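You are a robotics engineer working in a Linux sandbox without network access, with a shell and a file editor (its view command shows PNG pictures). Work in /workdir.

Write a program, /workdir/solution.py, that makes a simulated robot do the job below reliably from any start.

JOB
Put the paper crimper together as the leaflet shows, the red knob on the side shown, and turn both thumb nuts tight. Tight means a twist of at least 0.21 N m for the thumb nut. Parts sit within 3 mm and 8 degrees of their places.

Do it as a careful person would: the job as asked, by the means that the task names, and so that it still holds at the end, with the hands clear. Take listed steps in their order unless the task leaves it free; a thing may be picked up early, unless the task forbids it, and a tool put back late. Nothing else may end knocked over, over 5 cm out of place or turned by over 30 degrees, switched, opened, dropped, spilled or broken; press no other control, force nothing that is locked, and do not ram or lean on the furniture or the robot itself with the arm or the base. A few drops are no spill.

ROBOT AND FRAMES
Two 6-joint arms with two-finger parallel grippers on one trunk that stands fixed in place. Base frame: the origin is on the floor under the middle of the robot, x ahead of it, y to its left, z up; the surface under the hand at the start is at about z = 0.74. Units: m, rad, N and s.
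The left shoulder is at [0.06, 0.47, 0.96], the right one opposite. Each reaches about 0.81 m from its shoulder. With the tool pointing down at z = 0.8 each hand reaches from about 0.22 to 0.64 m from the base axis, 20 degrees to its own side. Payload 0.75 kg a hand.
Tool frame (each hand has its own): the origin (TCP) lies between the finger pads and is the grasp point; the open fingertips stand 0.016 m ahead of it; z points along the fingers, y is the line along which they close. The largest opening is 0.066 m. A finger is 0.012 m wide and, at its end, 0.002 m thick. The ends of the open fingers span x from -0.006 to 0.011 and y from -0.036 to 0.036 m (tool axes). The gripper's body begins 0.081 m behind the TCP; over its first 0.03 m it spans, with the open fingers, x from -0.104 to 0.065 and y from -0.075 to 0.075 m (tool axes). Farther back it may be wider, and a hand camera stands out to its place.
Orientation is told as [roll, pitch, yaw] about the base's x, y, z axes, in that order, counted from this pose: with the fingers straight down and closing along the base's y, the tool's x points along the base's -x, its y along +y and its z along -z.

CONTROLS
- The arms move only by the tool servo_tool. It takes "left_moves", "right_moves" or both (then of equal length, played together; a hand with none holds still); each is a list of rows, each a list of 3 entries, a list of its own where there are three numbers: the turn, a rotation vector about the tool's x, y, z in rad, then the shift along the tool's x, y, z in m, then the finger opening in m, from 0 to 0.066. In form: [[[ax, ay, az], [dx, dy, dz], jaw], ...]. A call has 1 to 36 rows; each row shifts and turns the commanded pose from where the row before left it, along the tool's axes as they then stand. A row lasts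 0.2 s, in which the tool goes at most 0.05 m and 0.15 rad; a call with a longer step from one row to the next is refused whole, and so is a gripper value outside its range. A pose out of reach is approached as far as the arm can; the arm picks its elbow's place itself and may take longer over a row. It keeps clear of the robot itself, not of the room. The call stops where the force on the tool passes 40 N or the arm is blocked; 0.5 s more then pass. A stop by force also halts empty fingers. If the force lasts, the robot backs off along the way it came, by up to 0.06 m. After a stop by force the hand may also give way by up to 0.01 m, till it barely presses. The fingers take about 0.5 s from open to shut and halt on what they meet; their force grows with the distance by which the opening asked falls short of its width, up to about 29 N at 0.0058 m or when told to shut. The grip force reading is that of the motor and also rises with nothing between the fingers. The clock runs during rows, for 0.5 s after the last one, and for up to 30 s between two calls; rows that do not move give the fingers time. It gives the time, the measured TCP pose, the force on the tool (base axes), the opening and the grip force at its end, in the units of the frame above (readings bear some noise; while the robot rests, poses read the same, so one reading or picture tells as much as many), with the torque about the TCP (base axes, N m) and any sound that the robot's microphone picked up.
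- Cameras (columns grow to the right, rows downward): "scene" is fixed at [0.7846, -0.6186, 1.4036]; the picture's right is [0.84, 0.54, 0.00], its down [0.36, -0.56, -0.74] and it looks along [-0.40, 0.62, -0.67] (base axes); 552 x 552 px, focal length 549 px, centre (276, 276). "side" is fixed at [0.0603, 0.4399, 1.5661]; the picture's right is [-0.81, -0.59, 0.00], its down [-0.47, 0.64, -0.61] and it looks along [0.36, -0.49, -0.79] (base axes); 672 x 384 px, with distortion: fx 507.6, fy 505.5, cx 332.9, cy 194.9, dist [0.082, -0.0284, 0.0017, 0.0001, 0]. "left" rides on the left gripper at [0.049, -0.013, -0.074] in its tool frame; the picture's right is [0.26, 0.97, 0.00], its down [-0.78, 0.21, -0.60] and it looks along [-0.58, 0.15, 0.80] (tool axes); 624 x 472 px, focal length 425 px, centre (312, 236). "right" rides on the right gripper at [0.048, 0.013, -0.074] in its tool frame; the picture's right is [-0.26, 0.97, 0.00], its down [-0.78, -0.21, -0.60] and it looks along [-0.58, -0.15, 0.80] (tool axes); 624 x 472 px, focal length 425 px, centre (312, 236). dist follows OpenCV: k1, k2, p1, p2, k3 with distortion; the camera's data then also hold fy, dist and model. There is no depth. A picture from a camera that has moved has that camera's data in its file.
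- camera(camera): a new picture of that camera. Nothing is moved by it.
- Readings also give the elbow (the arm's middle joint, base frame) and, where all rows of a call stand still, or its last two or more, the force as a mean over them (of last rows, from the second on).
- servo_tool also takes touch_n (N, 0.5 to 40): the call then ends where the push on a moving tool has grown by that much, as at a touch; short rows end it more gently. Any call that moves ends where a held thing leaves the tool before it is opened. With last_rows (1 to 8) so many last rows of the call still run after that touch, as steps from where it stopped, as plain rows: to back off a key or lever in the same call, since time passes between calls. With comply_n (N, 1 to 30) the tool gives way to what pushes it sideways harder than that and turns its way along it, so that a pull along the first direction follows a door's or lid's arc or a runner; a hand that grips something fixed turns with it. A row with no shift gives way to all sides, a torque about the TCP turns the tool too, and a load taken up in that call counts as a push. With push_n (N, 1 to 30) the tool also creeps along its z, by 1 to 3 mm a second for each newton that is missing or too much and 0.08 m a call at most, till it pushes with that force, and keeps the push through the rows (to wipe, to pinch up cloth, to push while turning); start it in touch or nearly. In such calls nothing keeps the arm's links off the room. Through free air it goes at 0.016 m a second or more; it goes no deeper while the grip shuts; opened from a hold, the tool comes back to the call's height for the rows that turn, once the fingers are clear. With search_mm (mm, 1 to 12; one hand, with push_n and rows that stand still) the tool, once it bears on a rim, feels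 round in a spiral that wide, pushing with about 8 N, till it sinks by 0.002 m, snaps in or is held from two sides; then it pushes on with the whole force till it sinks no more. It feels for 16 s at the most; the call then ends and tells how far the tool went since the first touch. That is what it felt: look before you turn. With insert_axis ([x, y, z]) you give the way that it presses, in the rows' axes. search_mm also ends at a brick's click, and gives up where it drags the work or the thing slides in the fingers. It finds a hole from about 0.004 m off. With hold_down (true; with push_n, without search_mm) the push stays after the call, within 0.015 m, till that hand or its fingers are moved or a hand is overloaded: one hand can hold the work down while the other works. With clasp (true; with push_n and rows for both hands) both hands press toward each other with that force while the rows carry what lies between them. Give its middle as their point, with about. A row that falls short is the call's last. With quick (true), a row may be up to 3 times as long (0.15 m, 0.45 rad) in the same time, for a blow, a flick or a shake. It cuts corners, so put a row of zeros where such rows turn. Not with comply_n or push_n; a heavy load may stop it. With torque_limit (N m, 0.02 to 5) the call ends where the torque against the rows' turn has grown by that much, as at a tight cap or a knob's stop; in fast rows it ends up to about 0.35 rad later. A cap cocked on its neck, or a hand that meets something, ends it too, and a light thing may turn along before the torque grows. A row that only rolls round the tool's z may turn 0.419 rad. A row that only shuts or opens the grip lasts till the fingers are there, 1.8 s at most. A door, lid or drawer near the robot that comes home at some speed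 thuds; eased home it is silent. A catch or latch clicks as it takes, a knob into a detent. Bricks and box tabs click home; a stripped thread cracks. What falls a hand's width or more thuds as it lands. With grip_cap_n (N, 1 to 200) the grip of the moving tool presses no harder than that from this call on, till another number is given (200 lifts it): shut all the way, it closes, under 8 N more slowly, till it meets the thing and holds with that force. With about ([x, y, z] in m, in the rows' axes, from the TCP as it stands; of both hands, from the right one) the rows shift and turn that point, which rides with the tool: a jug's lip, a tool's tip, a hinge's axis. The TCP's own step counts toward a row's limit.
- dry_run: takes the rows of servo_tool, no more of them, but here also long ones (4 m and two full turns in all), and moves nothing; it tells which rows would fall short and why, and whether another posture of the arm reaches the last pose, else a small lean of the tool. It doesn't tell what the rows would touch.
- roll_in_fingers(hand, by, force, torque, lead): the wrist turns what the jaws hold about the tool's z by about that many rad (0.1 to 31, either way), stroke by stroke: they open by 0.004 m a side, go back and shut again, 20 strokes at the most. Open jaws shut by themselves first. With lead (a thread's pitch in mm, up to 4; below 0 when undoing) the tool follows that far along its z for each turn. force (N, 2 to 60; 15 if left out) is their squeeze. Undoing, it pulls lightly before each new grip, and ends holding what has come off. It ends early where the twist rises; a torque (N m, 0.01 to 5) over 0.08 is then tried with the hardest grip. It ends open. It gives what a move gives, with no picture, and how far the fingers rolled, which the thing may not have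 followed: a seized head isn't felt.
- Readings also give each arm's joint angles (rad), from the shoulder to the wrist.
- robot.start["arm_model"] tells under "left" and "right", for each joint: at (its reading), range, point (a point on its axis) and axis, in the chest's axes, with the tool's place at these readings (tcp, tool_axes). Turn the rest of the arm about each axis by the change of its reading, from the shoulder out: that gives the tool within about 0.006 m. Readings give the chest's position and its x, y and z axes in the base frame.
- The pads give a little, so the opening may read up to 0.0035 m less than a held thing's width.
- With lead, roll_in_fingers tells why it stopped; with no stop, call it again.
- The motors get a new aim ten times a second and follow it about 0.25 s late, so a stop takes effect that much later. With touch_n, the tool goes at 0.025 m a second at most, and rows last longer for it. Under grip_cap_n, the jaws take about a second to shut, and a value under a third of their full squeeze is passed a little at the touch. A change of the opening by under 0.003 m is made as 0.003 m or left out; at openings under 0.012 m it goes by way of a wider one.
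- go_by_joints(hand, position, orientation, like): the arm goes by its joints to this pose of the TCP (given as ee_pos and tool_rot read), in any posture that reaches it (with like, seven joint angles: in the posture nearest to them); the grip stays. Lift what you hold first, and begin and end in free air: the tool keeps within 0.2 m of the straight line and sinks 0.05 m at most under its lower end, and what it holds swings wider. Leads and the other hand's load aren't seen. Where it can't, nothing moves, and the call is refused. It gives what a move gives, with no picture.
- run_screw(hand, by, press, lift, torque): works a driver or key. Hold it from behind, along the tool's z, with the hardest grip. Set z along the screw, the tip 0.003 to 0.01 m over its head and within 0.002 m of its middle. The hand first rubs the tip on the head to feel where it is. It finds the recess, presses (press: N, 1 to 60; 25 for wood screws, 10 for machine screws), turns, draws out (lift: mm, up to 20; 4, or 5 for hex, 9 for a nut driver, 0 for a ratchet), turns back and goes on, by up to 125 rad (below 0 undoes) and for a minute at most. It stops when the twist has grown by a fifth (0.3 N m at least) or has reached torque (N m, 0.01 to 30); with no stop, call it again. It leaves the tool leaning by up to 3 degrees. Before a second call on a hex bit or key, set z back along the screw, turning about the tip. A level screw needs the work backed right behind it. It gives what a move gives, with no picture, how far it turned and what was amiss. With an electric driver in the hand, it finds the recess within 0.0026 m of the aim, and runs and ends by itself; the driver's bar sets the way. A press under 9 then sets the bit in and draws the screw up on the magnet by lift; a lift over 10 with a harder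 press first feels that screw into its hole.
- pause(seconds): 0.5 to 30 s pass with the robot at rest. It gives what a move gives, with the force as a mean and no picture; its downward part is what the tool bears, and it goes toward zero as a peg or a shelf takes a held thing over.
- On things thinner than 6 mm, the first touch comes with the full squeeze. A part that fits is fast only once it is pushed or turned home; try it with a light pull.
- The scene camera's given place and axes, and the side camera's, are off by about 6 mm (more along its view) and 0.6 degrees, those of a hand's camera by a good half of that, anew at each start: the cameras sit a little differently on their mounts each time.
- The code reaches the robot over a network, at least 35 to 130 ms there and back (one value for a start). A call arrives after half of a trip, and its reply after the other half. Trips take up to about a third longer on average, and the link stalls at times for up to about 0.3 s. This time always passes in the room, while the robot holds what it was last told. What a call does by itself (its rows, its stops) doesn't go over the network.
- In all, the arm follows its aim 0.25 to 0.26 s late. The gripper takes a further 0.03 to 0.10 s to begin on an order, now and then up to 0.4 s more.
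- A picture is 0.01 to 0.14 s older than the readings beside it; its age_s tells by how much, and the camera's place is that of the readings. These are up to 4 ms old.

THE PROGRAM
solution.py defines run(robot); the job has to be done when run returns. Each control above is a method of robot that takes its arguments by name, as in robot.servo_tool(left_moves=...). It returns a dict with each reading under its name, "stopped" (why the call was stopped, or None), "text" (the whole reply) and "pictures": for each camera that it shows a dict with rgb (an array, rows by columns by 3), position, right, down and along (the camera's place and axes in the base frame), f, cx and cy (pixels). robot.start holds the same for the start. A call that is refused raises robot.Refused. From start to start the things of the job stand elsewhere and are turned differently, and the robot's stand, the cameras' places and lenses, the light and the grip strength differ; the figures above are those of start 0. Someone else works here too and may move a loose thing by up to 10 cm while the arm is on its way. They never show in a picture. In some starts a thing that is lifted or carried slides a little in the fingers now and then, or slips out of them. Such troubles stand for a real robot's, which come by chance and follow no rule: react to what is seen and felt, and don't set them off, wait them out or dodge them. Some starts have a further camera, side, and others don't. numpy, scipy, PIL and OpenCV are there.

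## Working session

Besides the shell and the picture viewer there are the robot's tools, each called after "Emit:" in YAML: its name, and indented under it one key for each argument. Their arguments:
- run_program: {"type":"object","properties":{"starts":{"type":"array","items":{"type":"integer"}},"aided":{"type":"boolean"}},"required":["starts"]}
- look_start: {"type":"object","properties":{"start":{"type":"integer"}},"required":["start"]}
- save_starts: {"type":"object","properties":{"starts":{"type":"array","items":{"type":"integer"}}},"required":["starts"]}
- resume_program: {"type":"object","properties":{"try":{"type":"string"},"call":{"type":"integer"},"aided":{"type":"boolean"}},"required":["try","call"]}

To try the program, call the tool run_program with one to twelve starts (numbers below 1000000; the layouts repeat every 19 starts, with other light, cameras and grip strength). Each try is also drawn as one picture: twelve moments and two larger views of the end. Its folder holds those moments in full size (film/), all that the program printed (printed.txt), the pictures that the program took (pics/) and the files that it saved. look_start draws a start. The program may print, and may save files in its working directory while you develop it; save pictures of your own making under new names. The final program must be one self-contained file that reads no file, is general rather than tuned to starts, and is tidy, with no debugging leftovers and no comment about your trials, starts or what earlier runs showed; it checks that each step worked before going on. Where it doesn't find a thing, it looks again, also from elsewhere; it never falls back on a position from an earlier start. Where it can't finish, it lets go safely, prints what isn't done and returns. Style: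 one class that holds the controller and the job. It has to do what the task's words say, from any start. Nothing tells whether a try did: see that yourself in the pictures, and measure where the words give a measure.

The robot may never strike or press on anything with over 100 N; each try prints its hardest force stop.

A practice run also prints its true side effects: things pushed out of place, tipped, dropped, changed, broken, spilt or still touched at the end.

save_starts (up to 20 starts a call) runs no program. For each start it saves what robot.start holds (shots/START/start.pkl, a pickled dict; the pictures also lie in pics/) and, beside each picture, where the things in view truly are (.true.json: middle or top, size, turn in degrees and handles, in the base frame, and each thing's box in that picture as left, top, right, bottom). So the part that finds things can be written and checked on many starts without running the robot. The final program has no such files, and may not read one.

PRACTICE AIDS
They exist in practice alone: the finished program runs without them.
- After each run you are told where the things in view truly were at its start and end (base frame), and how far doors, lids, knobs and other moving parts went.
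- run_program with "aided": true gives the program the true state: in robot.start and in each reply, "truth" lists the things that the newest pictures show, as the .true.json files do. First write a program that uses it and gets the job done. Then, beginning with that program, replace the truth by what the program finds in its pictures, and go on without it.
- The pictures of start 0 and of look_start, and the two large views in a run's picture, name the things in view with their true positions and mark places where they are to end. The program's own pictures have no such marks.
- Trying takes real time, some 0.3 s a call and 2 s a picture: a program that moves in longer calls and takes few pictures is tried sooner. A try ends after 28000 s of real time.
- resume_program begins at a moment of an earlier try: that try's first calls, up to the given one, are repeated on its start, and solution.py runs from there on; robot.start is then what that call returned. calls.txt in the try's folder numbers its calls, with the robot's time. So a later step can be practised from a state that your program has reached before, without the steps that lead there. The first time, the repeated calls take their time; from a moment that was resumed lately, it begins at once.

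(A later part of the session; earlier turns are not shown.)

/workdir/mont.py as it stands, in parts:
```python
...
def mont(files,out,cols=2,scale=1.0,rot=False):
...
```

```bash
cd /workdir && ls && cat dev.py && cat lib.py && cat src/*.py
```

```text
__pycache__
armdata.pkl
ba0.py
caldim.py
dev.py
kin0.py
lib.py
mont.py
mounts.pkl
pics
runs
shots
solution.py
src
start0
t1.py
t2.py
t3.py
t4.py
t5.py
t6.py
v
zoom.py
"""Development helpers (not part of the final program)."""
import numpy as np, pickle, time, os
from scipy.spatial.transform import Rotation as Rot
R0=np.array([[-1,0,0],[0,1,0],[0,0,-1.]])
def rmat(rpy): return Rot.from_euler('xyz',rpy).as_matrix()@R0
def rpy(R): return Rot.from_matrix(R@R0.T).as_euler('xyz')
def rv(v): return Rot.from_rotvec(np.array(v,float)).as_matrix()
def logR(R): return Rot.from_matrix(R).as_rotvec()
def Rz(a): return rv([0,0,a])
def Ry(a): return rv([0,a,0])
def Rx(a): return rv([a,0,0])
SIGN={'left':np.array([-1,1,1,-1,1,-1.]),'right':np.ones(6)}
SH={'left':np.array([.06,.47,.96]),'right':np.array([.06,-.47,.96])}
def q6(q): return np.array(q)[[0,1,3,4,5,6]]
def fk(h,q,full=False):
    q=np.array(q)*SIGN[h]
    R1=Rz(q[0]);R2=R1@Ry(q[1]);e=SH[h]+R2@[.05955,0,.3]
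    R3=R2@Ry(q[2]);w=e+R3@[0,0,.3]
    R4=R3@Rz(q[3]);R5=R4@Ry(q[4]);R=R5@Rz(q[5]);p=w+R[:,2]*.1997
    if not full: return p,R
    ax=np.array([[0,0,1],R1[:,1],R1[:,1],R3[:,2],R4[:,1],R[:,2]])*SIGN[h][:,None]
    pt=np.array([SH[h],SH[h],e,w,w,w])
    J=np.vstack([np.cross(ax,p-pt).T,ax.T])
    return p,R,J
def ik(h,p,R):
    w=np.array(p)-R[:,2]*.1997-SH[h]
    L1=np.hypot(.05955,.3);a0=np.arctan2(.05955,.3);L2=.3
    d=np.linalg.norm(w);c=(d*d-L1*L1-L2*L2)/(2*L1*L2)
    if abs(c)>1: return None
    b=np.arccos(c);q0=np.arctan2(w[1],w[0])
    t=np.arctan2(np.hypot(w[0],w[1]),w[2])-np.arctan2(L2*np.sin(b),L1+L2*np.cos(b))
    q1=t-a0;q2=b+a0
    M=(Rz(q0)@Ry(q1+q2)).T@R
    q4=np.arccos(np.clip(M[2,2],-1,1));q3=np.arctan2(M[1,2],M[0,2]);q5=np.arctan2(M[2,1],-M[2,0])
    return np.array([q0,q1,q2,q3,q4,q5])*SIGN[h]
CAMP={'left':np.array([0.049,-0.013,-0.074]),'right':np.array([0.048,0.013,-0.074])}
CAMR={'left':np.array([[0.26,0.97,0],[-0.78,0.21,-0.6],[-0.58,0.15,0.8]]).T,'right':np.array([[-0.26,0.97,0],[-0.78,-0.21,-0.6],[-0.58,-0.15,0.8]]).T}
class Dev:
    def __init__(s,robot):
        s.r=robot;s.last=robot.start;s.log=[];st=robot.start
        s.cmd={h:(np.array(st[h+'_ee_pos']),rmat(st[h+'_tool_rot'])) for h in('left','right')}
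        s.jaw={h:0.066 for h in s.cmd};s.t0=time.time()
    def rec(s,kind,r,**kw):
        if 'time_s' in r: s.last=r
        s.log.append(dict(kind=kind,r=r,cmd=dict(s.cmd),last={k:v for k,v in s.last.items() if k!='pictures'},**kw))
        return r
    def extra(s,r):
        return [l for l in r['text'].split('\n') if not l.startswith(('time_s','left_','right_','chest','left joints allow','right joints allow'))]
    def show(s,h,r,tag=''):
        print(tag,h,'cmd',np.round(s.cmd[h][0],4),'->',r[h+'_ee_pos'],r[h+'_tool_rot'],'F',r[h+'_wrist_force'],'T',r[h+'_wrist_torque'],'op',r[h+'_opening'],r[h+'_grasp_force'],r['stopped'],r['time_s'],s.extra(r),'real %.0f'%(time.time()-s.t0))
    def rows(s,h,poses,jaw=None,step=0.035,ang=0.12,n=None):
        if jaw is not None: s.jaw[h]=jaw
        rows=[]
        for p,Rb in poses:
            p0,Ra=s.cmd[h];p=np.array(p,float);v=logR(Ra.T@Rb)
            k=n or int(max(np.linalg.norm(p-p0)/step,np.linalg.norm(v)/ang))+1
            R=Ra
            for i in range(k):
                rows.append([(v/k).tolist(),(R.T@(p-p0)/k).tolist(),s.jaw[h]]);R=R@rv(v/k)
            s.cmd[h]=(p,Rb)
        return rows
    def go(s,h,p,R=None,jaw=None,step=0.035,still=0,quiet=False,n=None,**kw):
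        if R is None: R=s.cmd[h][1]
        rows=s.rows(h,[(p,R)],jaw,step,n=n)+[[[0,0,0],[0,0,0],s.jaw[h]]]*still
        while rows:
            r=s.rec('move',s.r.servo_tool(**{h+'_moves':rows[:36]},**kw),hand=h);rows=rows[36:]
        if not quiet: s.show(h,r,'go')
        return r
    def joints(s,h,p,R):
        r=s.r.go_by_joints(hand=h,position=list(map(float,p)),orientation=rpy(R).tolist())
        s.cmd[h]=(np.array(p,float),R);s.rec('joints',r,hand=h);s.show(h,r,'gbj');return r
    def pic(s,c,tag=''):
        r=s.rec('pic',s.r.camera(camera=c),cam=c,tag=tag);return r['pictures'][c]
    def view(s,h,target,dist,yaw,pitch,tag='',roll=0):
        """put the camera at dist from target with tool orientation yaw/pitch"""
        R=Rz(yaw)@Ry(pitch)@Rx(roll)@R0
        p=np.array(target)-R@CAMR[h][:,2]*dist-R@CAMP[h]
        q=ik(h,p,R)
        if q is None or q[2]<0.4 or q[4]>2.15 or abs(q[5])>3: print('skip view',tag,p,q);return
        s.go(h,p,R,still=1);return s.pic(h,tag)
    def save(s): pickle.dump(s.log,open('log.pkl','wb'))
"""dev: load src/*.py into this namespace"""
import glob as _g, os as _o
for _f in sorted(_g.glob('/workdir/src/*.py')):
    exec(compile(open(_f).read(),_f,'exec'))
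import pickle
def draw(sight,shape,where,im=None,s=2,col=(0,0,255),spacing=2):
    if im is None: im=cv2.resize(sight.picture.rgb[:,:,::-1],None,fx=s,fy=s,interpolation=cv2.INTER_CUBIC)
    p,a=sight.outline(shape,where,spacing)
    for u in sight.picture.project(apply(inv(sight.camera)@where,p)):
        cv2.circle(im,tuple(np.round(((u+.5)*s-.5)*16).astype(int).tolist()),8,col,-1,cv2.LINE_AA,4)
    return im
def f1(a,k=1): return '['+' '.join(('%.'+str(k)+'f')%x for x in np.ravel(a))+']'
def fd(d): return f1(d[:3]*1000)+f1(np.degrees(d[3:]),2)
"""Puts the paper crimper together as its leaflet shows and tightens both thumb nuts."""
from typing import NamedTuple

import cv2
import numpy as np
from scipy.optimize import least_squares
from scipy.spatial import ConvexHull
from scipy.spatial.transform import Rotation
MM = 1e-3
X, Y, Z = np.eye(3)


def unit(v):
    return np.asarray(v, float) / np.linalg.norm(v)


def turn(vector):
    """Rotation matrix of a rotation vector."""
    return cv2.Rodrigues(np.asarray(vector, float))[0]


def turn_vector(rotation):
    return Rotation.from_matrix(rotation).as_rotvec()


def pose(place=(0, 0, 0), rotation=None):
    result = np.eye(4)
    result[:3, 3] = place
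    if rotation is not None:
        result[:3, :3] = rotation
    return result


def inv(t):
    return pose(-t[:3, :3].T @ t[:3, 3], t[:3, :3].T)


def apply(t, points):
    return np.asarray(points, float) @ t[:3, :3].T + t[:3, 3]


def skew(v):
    return np.array([[0, -v[2], v[1]], [v[2], 0, -v[0]], [-v[1], v[0], 0.0]])


def screw(twist):
    """Pose reached by following a twist (shift, turn) for unit time."""
    angle = max(np.linalg.norm(twist[3:]), 1e-6)
    k = skew(twist[3:])
    v = np.eye(3) + (1 - np.cos(angle)) / angle**2 * k + (angle - np.sin(angle)) / angle**3 * k @ k
    return pose(v @ twist[:3], turn(twist[3:]))


def adjoint(t):
    """Carries a twist from the frame of pose t into the frame that t is given in."""
    r = t[:3, :3]
    return np.block([[r, skew(t[:3, 3]) @ r], [np.zeros((3, 3)), r]])


def difference(a, b):
    """Shift and turn, in the common frame, that lead from pose a to pose b."""
    return np.r_[b[:3, 3] - a[:3, 3], turn_vector(b[:3, :3] @ a[:3, :3].T)]


def displaced(t, step):
    return pose(t[:3, 3] + step[:3], turn(step[3:]) @ t[:3, :3])


def between(a, b, share):
    return displaced(a, share * difference(a, b))


def spread(shift_mm, turn_deg):
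    """Square root of a pose covariance with independent axes."""
    return np.diag(np.r_[np.broadcast_to(shift_mm, 3) * MM, np.radians(np.broadcast_to(turn_deg, 3))])
class Shape:
    """A rigid thing made of convex pieces (point sets in mm), with the rims of its holes."""

    def __init__(self, pieces, rims=()):
        planes, starts, edges = [], [], []
        self.pieces = [np.asarray(piece, float) * MM for piece in pieces]
        for points in self.pieces:
            hull = ConvexHull(points)
            faces, face = np.unique(hull.equations.round(6) + 0.0, axis=0, return_inverse=True)
            starts.append(sum(map(len, planes)))
            planes.append(faces)
            for i, corners in enumerate(hull.simplices):
                for k, j in enumerate(hull.neighbors[i]):
                    if j > i and face[i] != face[j]:
                        a, b = points[np.delete(corners, k)]
                        n, m = faces[face[i], :3], faces[face[j], :3]
                        edges.append(np.r_[a, b, n, m, n @ m < 0.8])
        for ring, normal in rims:
            for a, b in zip(ring * MM, np.roll(ring, 1, axis=0) * MM):
                edges.append(np.r_[a, b, normal, normal, 1])
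        self.planes, self.starts, edges = np.vstack(planes), np.array(starts), np.array(edges)
        middle, n, m = (edges[:, :3] + edges[:, 3:6]) / 2, edges[:, 6:9] * 0.05 * MM, edges[:, 9:12] * 0.05 * MM
        before, beside, beyond = (self.distance(middle + step) < 0 for step in (n - m, m - n, n + m))
        square = np.abs((n * m).sum(1)) < 1e-12
        self.edges = edges[~(square & (before != beside) & ~beyond)]  # not the seams between flush pieces

    def hides(self, eye, points, margin):
        """Which points the shape, grown by the margin, hides from the eye."""
        height = self.planes[:, :3] @ eye + self.planes[:, 3] - margin
        rate = ((points - eye) @ self.planes[:, :3].T).astype(np.float32)
        rate[rate == 0] = 1e-12
        reach = -height.astype(np.float32) / rate
        enter = np.maximum.reduceat(np.where(rate < 0, reach, 0), self.starts, axis=1)
        leave = np.minimum.reduceat(np.where(rate > 0, reach, 1), self.starts, axis=1)
        return (enter < leave).any(axis=1)

    def distance(self, points):
        """A lower bound of each point's distance from the shape, negative inside it."""
        heights = points @ self.planes[:, :3].T + self.planes[:, 3]
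        return np.maximum.reduceat(heights, self.starts, axis=1).min(axis=1)

    def outline(self, eye, spacing):
        """Points on the edges that show from the eye, an angle apart, and the edges' directions."""
        a, b, n, m, sharp = np.split(self.edges, [3, 6, 9, 12], axis=1)
        first, second = ((eye - a) * n).sum(1) > 0, ((eye - a) * m).sum(1) > 0
        shown = (first != second) | (first & (sharp[:, 0] > 0))
        a, b = a[shown], b[shown]
        rays = [(p - eye) / np.linalg.norm(p - eye, axis=1, keepdims=True) for p in (a, b)]
        ends = np.r_[0, np.cumsum(np.linalg.norm(rays[0] - rays[1], axis=1) + 1e-9)]
        at = np.interp(np.arange(spacing / 2, ends[-1], spacing), ends, np.arange(len(ends)))
        index = at.astype(int)
        along = (b - a)[index]
        points = a[index] + (at - index)[:, None] * along
        free = ~self.hides(eye, points, -0.12 * MM)
        return points[free], (along / np.linalg.norm(along, axis=1, keepdims=True))[free]


def box(xs, ys, zs):
    return np.array([(x, y, z) for x in xs for y in ys for z in zs], float)


def ring(radius, z, x=0.0, y=0.0, sides=24):
    angle = np.arange(sides) * 2 * np.pi / sides
    return np.c_[x + radius * np.cos(angle), y + radius * np.sin(angle), np.full(sides, z)]


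def lathe(profile, x=0.0, y=0.0, sides=24):
    """A body of revolution about z from (radius, z) pairs."""
    return np.vstack([ring(radius, z, x, y, sides) for radius, z in profile])


def rounded_box(xs, ys, zs, radius):
    steps = np.radians([0, 30, 60, 90])
    ball = np.array([(np.cos(u) * np.cos(v), np.sin(u) * np.cos(v), np.sin(v)) for u in steps for v in steps])
    middle = np.mean([xs, ys, zs], axis=1)
    corners = box(xs, ys, zs)
    signs = np.sign(corners - middle)
    return np.vstack([c + s * radius * (ball - 1) for c, s in zip(corners, signs)])
class Picture:
    """A camera picture with a pinhole model and edge measures."""

    DIRECTIONS = 8

    def __init__(self, data):
        self.rgb = np.ascontiguousarray(data["rgb"])
        self.focal = np.array([data["f"], data.get("fy", data["f"])], float)
        self.centre = np.array([data["cx"], data["cy"]], float) - 0.5
        axes = np.c_[data["right"], data["down"], data["along"]]
        self.told = pose(data["position"], Rotation.from_matrix(axes).as_matrix())
        self.size = np.array(self.rgb.shape[1::-1])
        self.tone = cv2.GaussianBlur(np.sqrt(self.rgb.astype(np.float32) + 12), (0, 0), 0.7)
        self.maps = {}

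    def project(self, points):
        """Pixels of points given in the camera's frame."""
        return points[..., :2] / np.maximum(points[..., 2:], 1e-3) * self.focal + self.centre

    def rays(self, pixels):
        flat = (np.asarray(pixels, float) - self.centre) / self.focal
        return np.concatenate([flat, np.ones(flat.shape[:-1] + (1,))], axis=-1)

    def holds(self, pixels, border=3):
        return ((pixels >= border) & (pixels < self.size - 1 - border)).all(axis=-1)

    def edge_map(self, blur):
        """For each edge direction, how much more edge there is near each pixel than round about."""
        if 0 not in self.maps:
            gx = cv2.Sobel(self.tone, -1, 1, 0, scale=1 / 8)
            gy = cv2.Sobel(self.tone, -1, 0, 1, scale=1 / 8)
            xx, yy, xy = (gx * gx).sum(2), (gy * gy).sum(2), (gx * gy).sum(2)
            xx, yy, xy = (cv2.GaussianBlur(m, (0, 0), 0.8) for m in (xx, yy, xy))
            power = np.hypot(xx - yy, 2 * xy)
            heading = np.arctan2(2 * xy, xx - yy)
            strength = power / (power + 0.25**2)
            self.maps[0] = [strength * np.exp(3 * (np.cos(heading - 2 * np.pi * k / self.DIRECTIONS) - 1))
                            for k in range(self.DIRECTIONS)]
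        if blur not in self.maps:
            kernel = np.ones((blur | 1, blur | 1), np.uint8)
            near = [cv2.GaussianBlur(cv2.dilate(m, kernel), (0, 0), blur / 2) for m in self.maps[0]]
            self.maps[blur] = np.array([m - 0.6 * cv2.blur(m, (6 * blur + 9,) * 2) for m in near])
        return self.maps[blur]

    def nearest_edges(self, pixels, normals, sigma):
        """Offset along each normal to the likeliest edge, and that edge's strength from 0 to 1."""
        offsets = np.arange(-np.ceil(2.5 * sigma) - 2, np.ceil(2.5 * sigma) + 2.1, 0.5)
        line = pixels[:, None] + offsets[None, :, None] * normals[:, None]
        across = normals[:, None, ::-1] * [1, -1]
        profile = sum(cv2.remap(self.tone, (line + k * across).astype(np.float32), None, cv2.INTER_LINEAR,
                                borderMode=cv2.BORDER_REPLICATE) for k in (-1.5, 0, 1.5)) / 3
        slope = np.linalg.norm(profile[:, 2:] - profile[:, :-2], axis=2)
        left, middle, right = slope[:, :-2], slope[:, 1:-1], slope[:, 2:]
        strength = np.where((middle > left) & (middle >= right), middle**2 / (middle**2 + 0.2**2), 0)
        place = offsets[2:-2] + 0.25 * (right - left) / np.maximum(2 * middle - left - right, 1e-6)
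        liking = strength * (1 + 0.3 * np.minimum(middle, 2)) * np.exp(-0.5 * (offsets[2:-2] / sigma) ** 2)
        best = np.arange(len(pixels)), liking.argmax(axis=1)
        return np.where(strength[best] > 0, place[best], 0), strength[best]


class Sight:
    """A picture, its camera's pose in some frame, and the (shape, pose, margin) things that may be in the way."""

    def __init__(self, picture, camera, screens=()):
        self.picture, self.camera, self.screens = picture, camera, list(screens)

    def outline(self, shape, where, spacing):
        """The visible edge points of a shape at a pose, some pixels apart, and their directions."""
        eye = self.camera[:3, 3]
        points, along = shape.outline(apply(inv(where), eye), spacing / self.picture.focal[0])
        seen = apply(inv(self.camera) @ where, points)
        keep = (seen[:, 2] > 0.02) & self.picture.holds(self.picture.project(seen))
        points, along = points[keep], along[keep]
        for screen, at, margin in self.screens:
            if len(points):
                keep = ~screen.hides(apply(inv(at), eye), apply(inv(at) @ where, points), margin)
                points, along = points[keep], along[keep]
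        return points, along

    def linearise(self, where, points, along):
        """Pixels, edge normals and the pixels' change with a twist in the shape's frame."""
        to_camera = inv(self.camera) @ where
        p = apply(to_camera, points)
        change = np.zeros((len(p), 2, 3))
        change[:, 0, 0] = change[:, 1, 1] = 1
        change[:, :, 2] = -p[:, :2] / p[:, 2:]
        change = (change * self.picture.focal[:, None] / p[:, 2:, None]) @ to_camera[:3, :3]
        tangent = np.einsum("nij,nj->ni", change, along)
        normals = tangent[:, ::-1] * [1, -1] / (np.linalg.norm(tangent, axis=1, keepdims=True) + 1e-9)
        return self.picture.project(p), normals, np.concatenate([change, np.cross(points[:, None], change)], axis=2)


class Fit(NamedTuple):
    pose: np.ndarray
    match: float  # share of the outline that lies on an edge of the picture
    count: int  # number of outline points
    doubt: np.ndarray  # covariance of the twist in the shape's frame
    strain: float  # distance from the guess, in units of its spread


def likely_starts(shape, guess, basis, sights, spacing, keep):
    """Samples poses round the guess and returns the few whose outline meets most edges."""
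    random = np.random.default_rng(0)
    parts = []
    for sight in sights:
        points, along = sight.outline(shape, guess, spacing)
        step = len(points) // 220 + 1
        if len(points):
            pixels, normals, change = sight.linearise(guess, points[::step], along[::step])
            heading = np.arctan2(normals[:, 1], normals[:, 0]) / np.pi * Picture.DIRECTIONS
            parts.append((sight.picture, pixels, np.round(heading).astype(int) % Picture.DIRECTIONS, change @ basis))
    if not parts:
        return [np.zeros(basis.shape[1])]
    moves = np.vstack([part[3] for part in parts])
    sizes, axes = np.linalg.eigh(np.einsum("nik,nil->kl", moves, moves) / len(moves))
    sizes = np.sqrt(np.maximum(sizes, 1e-12))

    def score(samples, blur):
        total = 0
        for picture, pixels, heading, move in parts:
            at = (pixels[:, :, None] + 0.5 + move @ samples.T).astype(np.int32)
            u, v = np.clip(at[:, 0], 0, picture.size[0] - 1), np.clip(at[:, 1], 0, picture.size[1] - 1)
            total = total + (picture.edge_map(blur)[heading[:, None], v, u] * (u == at[:, 0]) * (v == at[:, 1])).sum(0)
        return total / len(moves) - 0.003 * (samples**2).sum(1)

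    samples = 1.2 * random.normal(size=(3000, len(sizes)))
    samples[0] = 0
    for blur in [b for b in (10, 5) if sizes[-1] > 2.5 * b] + [2, 2]:
        best = samples[np.argsort(-score(samples, blur))[:60]]
        jitter = random.normal(size=(1500, len(sizes))) * np.minimum(0.6, 0.6 * blur / sizes)
        samples = np.vstack([best, np.tile(best, (25, 1)) + jitter @ axes.T])
    starts = []
    for sample in samples[np.argsort(-score(samples, 2))[:300]]:
        if all(np.linalg.norm((sample - other) @ axes * sizes) > 3.5 for other in starts) and len(starts) < keep:
            starts.append(sample)
    return starts


def refine(shape, guess, basis, sights, spacing, start):
    """Draws the shape's outline onto the nearest edges, by robust least squares."""
    x = start.copy()
    for round_, sigma in enumerate((2.5, 2.0, 1.5, 1.2, 1.0, 0.8, 0.8)):
        where = guess @ screw(basis @ x)
        if round_ in (0, 3):
            outlines = [(sight, *sight.outline(shape, where, spacing)) for sight in sights]
            outlines = [outline for outline in outlines if len(outline[1])]
        if not outlines:
            return Fit(guess, 0.0, 0, basis @ basis.T, 0.0)
        rows, gaps, strengths = [], [], []
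        for sight, points, along in outlines:
            pixels, normals, change = sight.linearise(where, points, along)
            gap, strength = sight.picture.nearest_edges(pixels, normals, sigma)
            rows.append(np.einsum("ni,nij->nj", normals, change) @ basis)
            gaps.append(gap)
            strengths.append(strength)
        rows, gaps, strengths = np.vstack(rows), np.concatenate(gaps), np.concatenate(strengths)
        step = np.zeros(len(x))
        for _ in range(3):
            weight = strengths / (1 + ((gaps - rows @ step) / (0.7 * sigma)) ** 2) ** 2
            information = rows.T @ (rows * weight[:, None]) * 0.25 + np.eye(len(x))
            step = np.linalg.solve(information, rows.T @ (weight * gaps) * 0.25 - x)
        x += step
    match = np.mean(np.minimum(strengths / 0.6, 1) * np.exp(-0.5 * ((gaps - rows @ step) / 0.8) ** 2))
    doubt = basis @ np.linalg.inv(information) @ basis.T
    return Fit(guess @ screw(basis @ x), float(match), len(gaps), doubt, float(np.linalg.norm(x)))


def fit(shape, guess, basis, sights, spacing=4.0, tries=3):
    """The pose of a shape that best explains the pictures; the basis spans the guess's likely error."""
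    starts = likely_starts(shape, guess, basis, sights, spacing, tries)
    return max((refine(shape, guess, basis, sights, spacing, start) for start in starts),
               key=lambda found: found.match - 0.002 * found.strain**2)
```

```bash
cd /workdir && cat caldim.py && cat t1.py && cat t5.py && cat mont.py zoom.py && cat solution.py
```

```text
from lib import *
from scipy.spatial import cKDTree
def caldim(build,dims,free,obs,iters=5,sig0=1.5,prior=2.0,verbose=True):
    """obs: list of [sights, pose, basis, (optional shape transform fn)]"""
    dims=dict(dims);d0=dict(dims)
    for it in range(iters):
        sig=max(0.8,sig0*0.75**it)
        S=build(**dims);h=0.15
        Sd=[build(**{**dims,k:dims[k]+h}) for k in free]
        nb=[o[2].shape[1] for o in obs];off=np.r_[0,np.cumsum(nb)]+len(free)
        A=[];G=[];W=[]
        for i,o in enumerate(obs):
            for s in o[0]:
                p,a=s.outline(S,o[1],2.5)
                if not len(p): continue
                px,n,ch=s.linearise(o[1],p,a);g,st=s.picture.nearest_edges(px,n,sig)
                J=np.zeros((len(p),off[-1]));J[:,off[i]:off[i+1]]=np.einsum('ni,nij->nj',n,ch)@o[2]
                eye=apply(inv(o[1]),s.camera[:3,3])
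                for k,S2 in enumerate(Sd):
                    e=S2.edges;aa,bb,n1,n2=e[:,:3],e[:,3:6],e[:,6:9],e[:,9:12]
                    f,sn=((eye-aa)*n1).sum(1)>0,((eye-aa)*n2).sum(1)>0
                    sh=(f!=sn)|(f&(e[:,12]>0));aa,bb=aa[sh],bb[sh];u=bb-aa;L=np.linalg.norm(u,axis=1);u=u/L[:,None]
                    t=np.clip(p@u.T-(aa*u).sum(1),0,L);q=aa[None]+t[...,None]*u[None]
                    dd=np.linalg.norm(q-p[:,None],axis=2)+(1-np.abs(a@u.T))*2e-3
                    j=dd.argmin(1);q=q[np.arange(len(p)),j];ok=dd[np.arange(len(p)),j]<4e-4
                    J[:,k]=np.einsum('ni,nij,nj->n',n,ch[:,:,:3],q-p)/h*ok
                A.append(J);G.append(g);W.append(st)
        A=np.vstack(A);G=np.concatenate(G);W=np.concatenate(W);x=np.zeros(off[-1])
        P=np.r_[np.full(len(free),1/prior**2),np.ones(off[-1]-len(free))];x0=np.r_[[dims[k]-d0[k] for k in free],np.zeros(off[-1]-len(free))]
        for _ in range(4):
            w=W/(1+((G-A@x)/(0.7*sig))**2)**2*.25;H=A.T@(A*w[:,None])+np.diag(P);x=np.linalg.solve(H,A.T@(w*G)-P*x0)
        for k,n in enumerate(free): dims[n]+=x[k]
        for i,o in enumerate(obs): o[1]=o[1]@screw(o[2]@x[off[i]:off[i+1]])
        m=np.mean(np.minimum(W/.6,1)*np.exp(-.5*((G-A@x)/.8)**2))
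    sd=np.sqrt(np.diag(np.linalg.inv(H)))
    if verbose: print('match %.3f rms %.2f'%(m,np.sqrt((w*(G-A@x)**2).sum()/w.sum())),', '.join('%s=%.2f(%.2f)'%(k,dims[k],sd[i]) for i,k in enumerate(free)))
    return dims
from lib import *
from mont import mont
import time
FD=dict(W=26,S=6.4,Yi=52,Yo=64,H=93.7,Zb=14.2,Zs=34,Xs=17,Xp=-54,Yp=30,Zp=41,Zq=51,X0=-80,C=2,Cz=3,Rb=4,Rs=2.85,Rp=7,Rq=2.8,Zt=116.8,Tz=2.2,Tr=1.0,Qz=2,Qr=1.5)
def frame(W,S,Yi,Yo,H,Zb,Zs,Xs,Xp,Yp,Zp,Zq,X0,C,Cz,Rb,Rs,Rp,Rq,Zt,Tz,Tr,Qz,Qr):
    P=[rounded_box((X0,X0+125),(-75,75),(0,Zb),Rb)]
    for s in(1,-1):
        ys=(s*Yi,s*Yo)
        P.append(box((-S,S),ys,(Zb,Zs)))
        for k in(1,-1):
            P.append(box((k*S,k*W),ys,(Zb,Zs)))
            P.append(np.vstack([box((k*S,k*W),ys,(Zs,H-Cz)),box((k*(S+C),k*W),ys,(H,))]))
        P.append(lathe([(Rs,H),(Rs,Zt-Tz),(Tr,Zt)],-s*Xs,s*(Yi+Yo)/2))
        P.append(lathe([(Rp,Zb),(Rp,Zp)],Xp,s*Yp))
        P.append(lathe([(Rq,Zp),(Rq,Zq-Qz),(Qr,Zq)],Xp,s*Yp))
    return Shape(P)
if __name__=='__main__':
    F=frame(**FD);print(len(F.planes),len(F.edges))
    L=pickle.load(open('runs/004_start0/log.pkl','rb'))
    ims=[];out=[]
    for l in L:
        if l['kind']=='pic' and l['tag']=='frame':
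            t=time.time()
            pic=Picture(l['r']['pictures'][l['cam']]);s=Sight(pic,pic.told)
            g=pose([.485,-.025,.749])
            f=fit(F,g,adjoint(inv(g)@pic.told)@spread(6,2.5),[s],tries=4)
            cam=g@inv(f.pose)@pic.told
            print(l['cam'],'%.2f'%f.match,f.count,'%.1f'%f.strain,fd(difference(pic.told,cam)),'%.2fs'%(time.time()-t))
            ims.append(draw(s,F,f.pose,s=1,spacing=3));out.append((pic,f.pose))
    mont(ims,'v/a.png',4,0.75,True)
    pickle.dump(out,open('/tmp/fr.pkl','wb'))
from lib import *
import dev
D=pickle.load(open('armdata.pkl','rb'));M=pickle.load(open('mounts.pkl','rb'))
def grav(h,q):
    p,R,J=dev.fk(h,q,True);qq=q*dev.SIGN[h]
    # horizontal lever of elbow, wrist, tool about joints
    w=p-R[:,2]*.1997;e=dev.SH[h]+dev.Rz(qq[0])@dev.Ry(qq[1])@[.05955,0,.3];c=p-R[:,2]*.1
    tau=np.zeros(6);ax=J[3:].T;pts=[dev.SH[h],dev.SH[h],e,w,w,w]
    for pt,m,n in(((dev.SH[h]+e)/2,.8,2),((e+w)/2,.6,3),(c,.9,6)):
        for j in range(n): tau[j]+=ax[j]@np.cross(pt-pts[j],[0,0,-9.81*m])
    return tau
blocks={'off':(6,.05),'mount':(6,None),'base':(6,None),'grav':(6,.01),'lash':(6,.01),'gain':(6,.03)}
def model(h,d,P):
    q=dev.ik(h,d['tool'][:3,3],d['tool'][:3,:3]);qc=dev.ik(h,d['cmd'][:3,3],d['cmd'][:3,:3])
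    q2=q+P.get('off',0)
    if 'grav' in P: q2=q2+P['grav']*grav(h,q)
    if 'lash' in P: q2=q2+P['lash']*np.tanh((qc-q+np.array([0,.02,.008,0,0,0]))/.003)
    if 'gain' in P: q2=q2+P['gain']*(q-[.7,.4,1.3,0,1.1,0])
    T=pose(*dev.fk(h,q2))@M[h]
    if 'mount' in P: T=T@screw(P['mount'])
    if 'base' in P: b=pose(dev.SH[h]);T=b@screw(P['base'])@inv(b)@T
    return T
if __name__=='__main__':
 for names in(['off'],['off','mount'],['off','grav'],['off','mount','grav'],['off','mount','base'],['off','mount','grav','lash'],['off','mount','gain'],['off','mount','grav','base']):
  print(names);E=[]
  for r in D:
   for h in('left','right'):
    S=[d for d in D[r] if d['h']==h and d['tag']=='frame']
    sc=np.concatenate([[.003]*3+[.01]*3 if blocks[n][1] is None else [blocks[n][1]]*6 for n in names])
    def res(x):
        P={n:(x*sc)[6*i:6*i+6] for i,n in enumerate(names)}
        return np.r_[np.concatenate([difference(model(h,d,P),d['cam'])/([4e-4]*3+[1.5e-3]*3) for d in S]),x]
    s=least_squares(res,np.zeros(len(sc)));e=s.fun[:-len(sc)].reshape(-1,6)*([4e-4]*3+[1.5e-3]*3);E.append(e)
    if names in(['off','mount','grav'],): print('   ',r,h[0],*[f1((s.x*sc)[6*i:6*i+6]*1e3) for i in range(len(names))])
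  print('  rms',fd(np.sqrt((np.vstack(E)**2).mean(0))))
import sys, cv2, numpy as np
def mont(files,out,cols=2,scale=1.0,rot=False):
    ims=[cv2.imread(f) if isinstance(f,str) else f for f in files]
    if rot: ims=[cv2.rotate(i,cv2.ROTATE_180) for i in ims]
    ims=[cv2.resize(i,None,fx=scale,fy=scale,interpolation=cv2.INTER_CUBIC if scale>1 else cv2.INTER_AREA) for i in ims]
    h=max(i.shape[0] for i in ims);w=max(i.shape[1] for i in ims)
    rows=(len(ims)+cols-1)//cols
    M=np.zeros((rows*h,cols*w,3),np.uint8)
    for k,i in enumerate(ims):
        i=i.copy()
        if isinstance(files[k],str): cv2.putText(i,files[k].split('/')[-1][:-4],(3,14),0,0.5,(0,255,255),1)
        M[k//cols*h:k//cols*h+i.shape[0],k%cols*w:k%cols*w+i.shape[1]]=i
    cv2.imwrite(out,M)
if __name__=='__main__':
    mont(sys.argv[4:],sys.argv[1],int(sys.argv[2]),float(sys.argv[3]))
import cv2, numpy as np
def zoom(im,x0,y0,x1,y1,s,grid=20):
    c=cv2.resize(im[y0:y1,x0:x1],None,fx=s,fy=s,interpolation=cv2.INTER_CUBIC)
    if grid:
        for x in range((x0//grid+1)*grid,x1,grid):
            X=int((x-x0+.5)*s);cv2.line(c,(X,0),(X,8),(0,255,255),1);cv2.putText(c,str(x),(X-12,20),0,.35,(0,255,255),1)
        for y in range((y0//grid+1)*grid,y1,grid):
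            Y=int((y-y0+.5)*s);cv2.line(c,(0,Y),(8,Y),(0,255,255),1);cv2.putText(c,str(y),(10,Y+4),0,.35,(0,255,255),1)
    return c
import sys; sys.path.insert(0,'/workdir')
from dev import *
np.set_printoptions(precision=4,suppress=True,linewidth=200)
def run(robot):
    d=Dev(robot);T={}
    for t in robot.start['truth']: T.setdefault(t['name'],[]).append(np.array(t['centre']))
    d.show=lambda *a:None
    print(time.time())
    rng=np.random.default_rng(1)
    home={'left':[0.28,0.38,1.0],'right':[0.28,-0.38,1.0]}
    for h in home: d.joints(h,home[h],R0)
    F=T['crimper frame'][0]
    for h,sg in(('left',-1),('right',1)):
        n=0
        while n<14:
            yaw=sg*rng.uniform(-0.4,1.9);pitch=rng.uniform(-0.6,0.25);roll=rng.uniform(-0.4,0.4);dist=rng.uniform(0.2,0.36)
            R=Rz(yaw)@Ry(pitch)@Rx(roll)@R0
            p=F+rng.normal(size=3)*0.015-R@CAMR[h][:,2]*dist-R@CAMP[h];q=ik(h,p,R)
            if q is None or q[2]<0.45 or q[4]>2.1 or abs(q[5])>2.5 or p[2]<0.91 or sg*p[1]>0.08 or p[0]<0.2: continue
            d.go(h,p,R,step=0.045);d.pic(h,'frame');n+=1
        for k in range(10):
            p=p+rng.normal(size=3)*[.002,.002,.004]
            d.go(h,p,R);d.pic(h,'small')
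        d.go(h,home[h],R0)
        for j in(0.066,0.05,0.035,0.02,0.008,0.0):
            d.go(h,[0.42,-0.3*sg,1.02],Ry(-1.0)@R0,jaw=j,still=3);d.pic(h,'jaw')
        d.go(h,home[h],R0,jaw=0.066)
    h='left'
    for nm in('feed plate','crimper bridge'):
        for yaw,pitch,dist in((0,0,.17),(-1.2,0,.17),(-.6,-.4,.17),(0.9,0,.17)): d.view(h,T[nm][0],dist,yaw,pitch,nm)
    nut=max(T['thumb nut'],key=lambda c:c[1])
    for yaw,pitch,dist in((0,0,.145),(-1.2,-.2,.155),(-.6,0.3,.14)): d.view(h,nut,dist,yaw,pitch,'nut')
    d.go(h,home[h],R0)
    d.save();print(time.time())
```

```bash
cd /workdir && ls start0/pics pics | head -50; cat start0/pics/000_scene.true.json 2>/dev/null | head -80; ls shots/0
```

```text
pics:

start0/pics:
000_left.json
000_left.png
000_right.json
000_right.png
000_scene.json
000_scene.png
000_side.json
000_side.png
pics
start.pkl
```

View /workdir/start0/pics/000_scene.png

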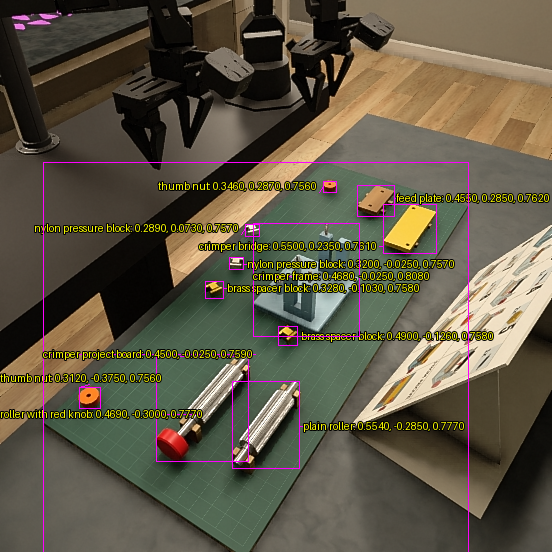

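```bash
cd /workdir && cat > /tmp/a.py <<'E'
from lib import *
from mont import mont
for r in ['004_start0','008_start3','009_start0','009_start10','009_start19','009_start6','003_start0']:
    L=pickle.load(open('runs/%s/log.pkl'%r,'rb'))
    from collections import Counter
    print(r,Counter((l['tag'],l['cam']) for l in L if l['kind']=='pic'))
L=pickle.load(open('runs/004_start0/log.pkl','rb'))
mont([l['r']['pictures'][l['cam']]['rgb'][:,:,::-1] for l in L if l['kind']=='pic' and l['tag'] in('brass','nylon','roller')],'v/a.png',4,0.75,True)
E
PYTHONPATH=. python /tmp/a.py; ls shots/0/pics; python -c "
import json;d=json.load(open('/workdir/shots/0/pics/'+[f for f in __import__('os').listdir('/workdir/shots/0/pics') if 'scene.true' in f][0]));print(d)"
```

```text
000_left.json
000_left.png
000_left.true.json
000_right.json
000_right.png
000_right.true.json
000_scene.json
000_scene.png
000_scene.true.json
000_side.json
000_side.png
000_side.true.json
{'time_s': 0.0, 'things': [{'name': 'roller with red knob', 'centre': [0.469, -0.3, 0.777], 'size': [0.174, 0.042, 0.042], 'yaw': -90.0, 'tilt': 7, 'foot_top_z': [0.753, 0.8], 'box': [156, 356, 248, 461]}, {'name': 'plain roller', 'centre': [0.554, -0.285, 0.777], 'size': [0.144, 0.03, 0.03], 'yaw': -90.0, 'tilt': 7, 'foot_top_z': [0.76, 0.794], 'box': [232, 381, 299, 468]}, {'name': 'brass spacer block', 'centre': [0.328, -0.103, 0.758], 'size': [0.021, 0.022, 0.019], 'yaw': -23.0, 'tilt': 0, 'foot_top_z': [0.749, 0.768], 'box': [205, 281, 223, 298]}, {'name': 'nylon pressure block', 'centre': [0.289, 0.073, 0.757], 'size': [0.021, 0.022, 0.016], 'yaw': 144.0, 'tilt': 0, 'foot_top_z': [0.749, 0.765], 'box': [245, 224, 259, 236]}, {'name': 'brass spacer block', 'centre': [0.49, -0.126, 0.758], 'size': [0.021, 0.022, 0.019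], 'yaw': -10.0, 'tilt': 0, 'foot_top_z': [0.749, 0.768], 'box': [278, 326, 297, 345]}, {'name': 'nylon pressure block', 'centre': [0.32, -0.025, 0.757], 'size': [0.021, 0.022, 0.016], 'yaw': -65.0, 'tilt': 0, 'foot_top_z': [0.749, 0.765], 'box': [229, 257, 243, 269]}, {'name': 'crimper bridge', 'centre': [0.55, 0.235, 0.761], 'size': [0.14, 0.052, 0.009], 'yaw': -90.0, 'tilt': 0, 'foot_top_z': [0.757, 0.766], 'box': [383, 204, 436, 253]}, {'name': 'feed plate', 'centre': [0.455, 0.285, 0.762], 'size': [0.09, 0.042, 0.01], 'yaw': -90.0, 'tilt': 0, 'foot_top_z': [0.757, 0.767], 'box': [357, 185, 394, 216]}, {'name': 'thumb nut', 'centre': [0.346, 0.287, 0.756], 'size': [0.028, 0.028, 0.015], 'yaw': -79.0, 'tilt': 0, 'foot_top_z': [0.749, 0.764], 'box': [323, 181, 336, 192]}, {'name': 'thumb nut', 'centre': [0.312, -0.375, 0.756], 'size': [0.028, 0.028, 0.015], 'yaw': 123.0, 'tilt': 0, 'foot_top_z': [0.749, 0.764], 'box': [79, 387, 100, 408]}, {'name': 'crimper frame', 'centre': [0.468, -0.025, 0.808], 'size': [0.15, 0.125, 0.118], 'yaw': -90.0, 'tilt': 0, 'foot_top_z': [0.749, 0.867], 'box': [253, 223, 359, 336]}, {'name': 'crimper project board', 'centre': [0.45, -0.025, 0.759], 'size': [0.82, 0.34, 0.039], 'yaw': -90.0, 'tilt': 0, 'foot_top_z': [0.74, 0.779], 'box': [43, 162, 468, 552]}]}Traceback (most recent call last):
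  File "/tmp/a.py", line 1, in <module>
    from lib import *
  File "/workdir/lib.py", line 4, in <module>
    exec(compile(open(_f).read(),_f,'exec'))
    ~~~~^^^^^^^^^^^^^^^^^^^^^^^^^^^^^^^^^^^^
  File "/workdir/src/00_head.py", line 4, in <module>
    import cv2
ModuleNotFoundError: No module named 'cv2'
```

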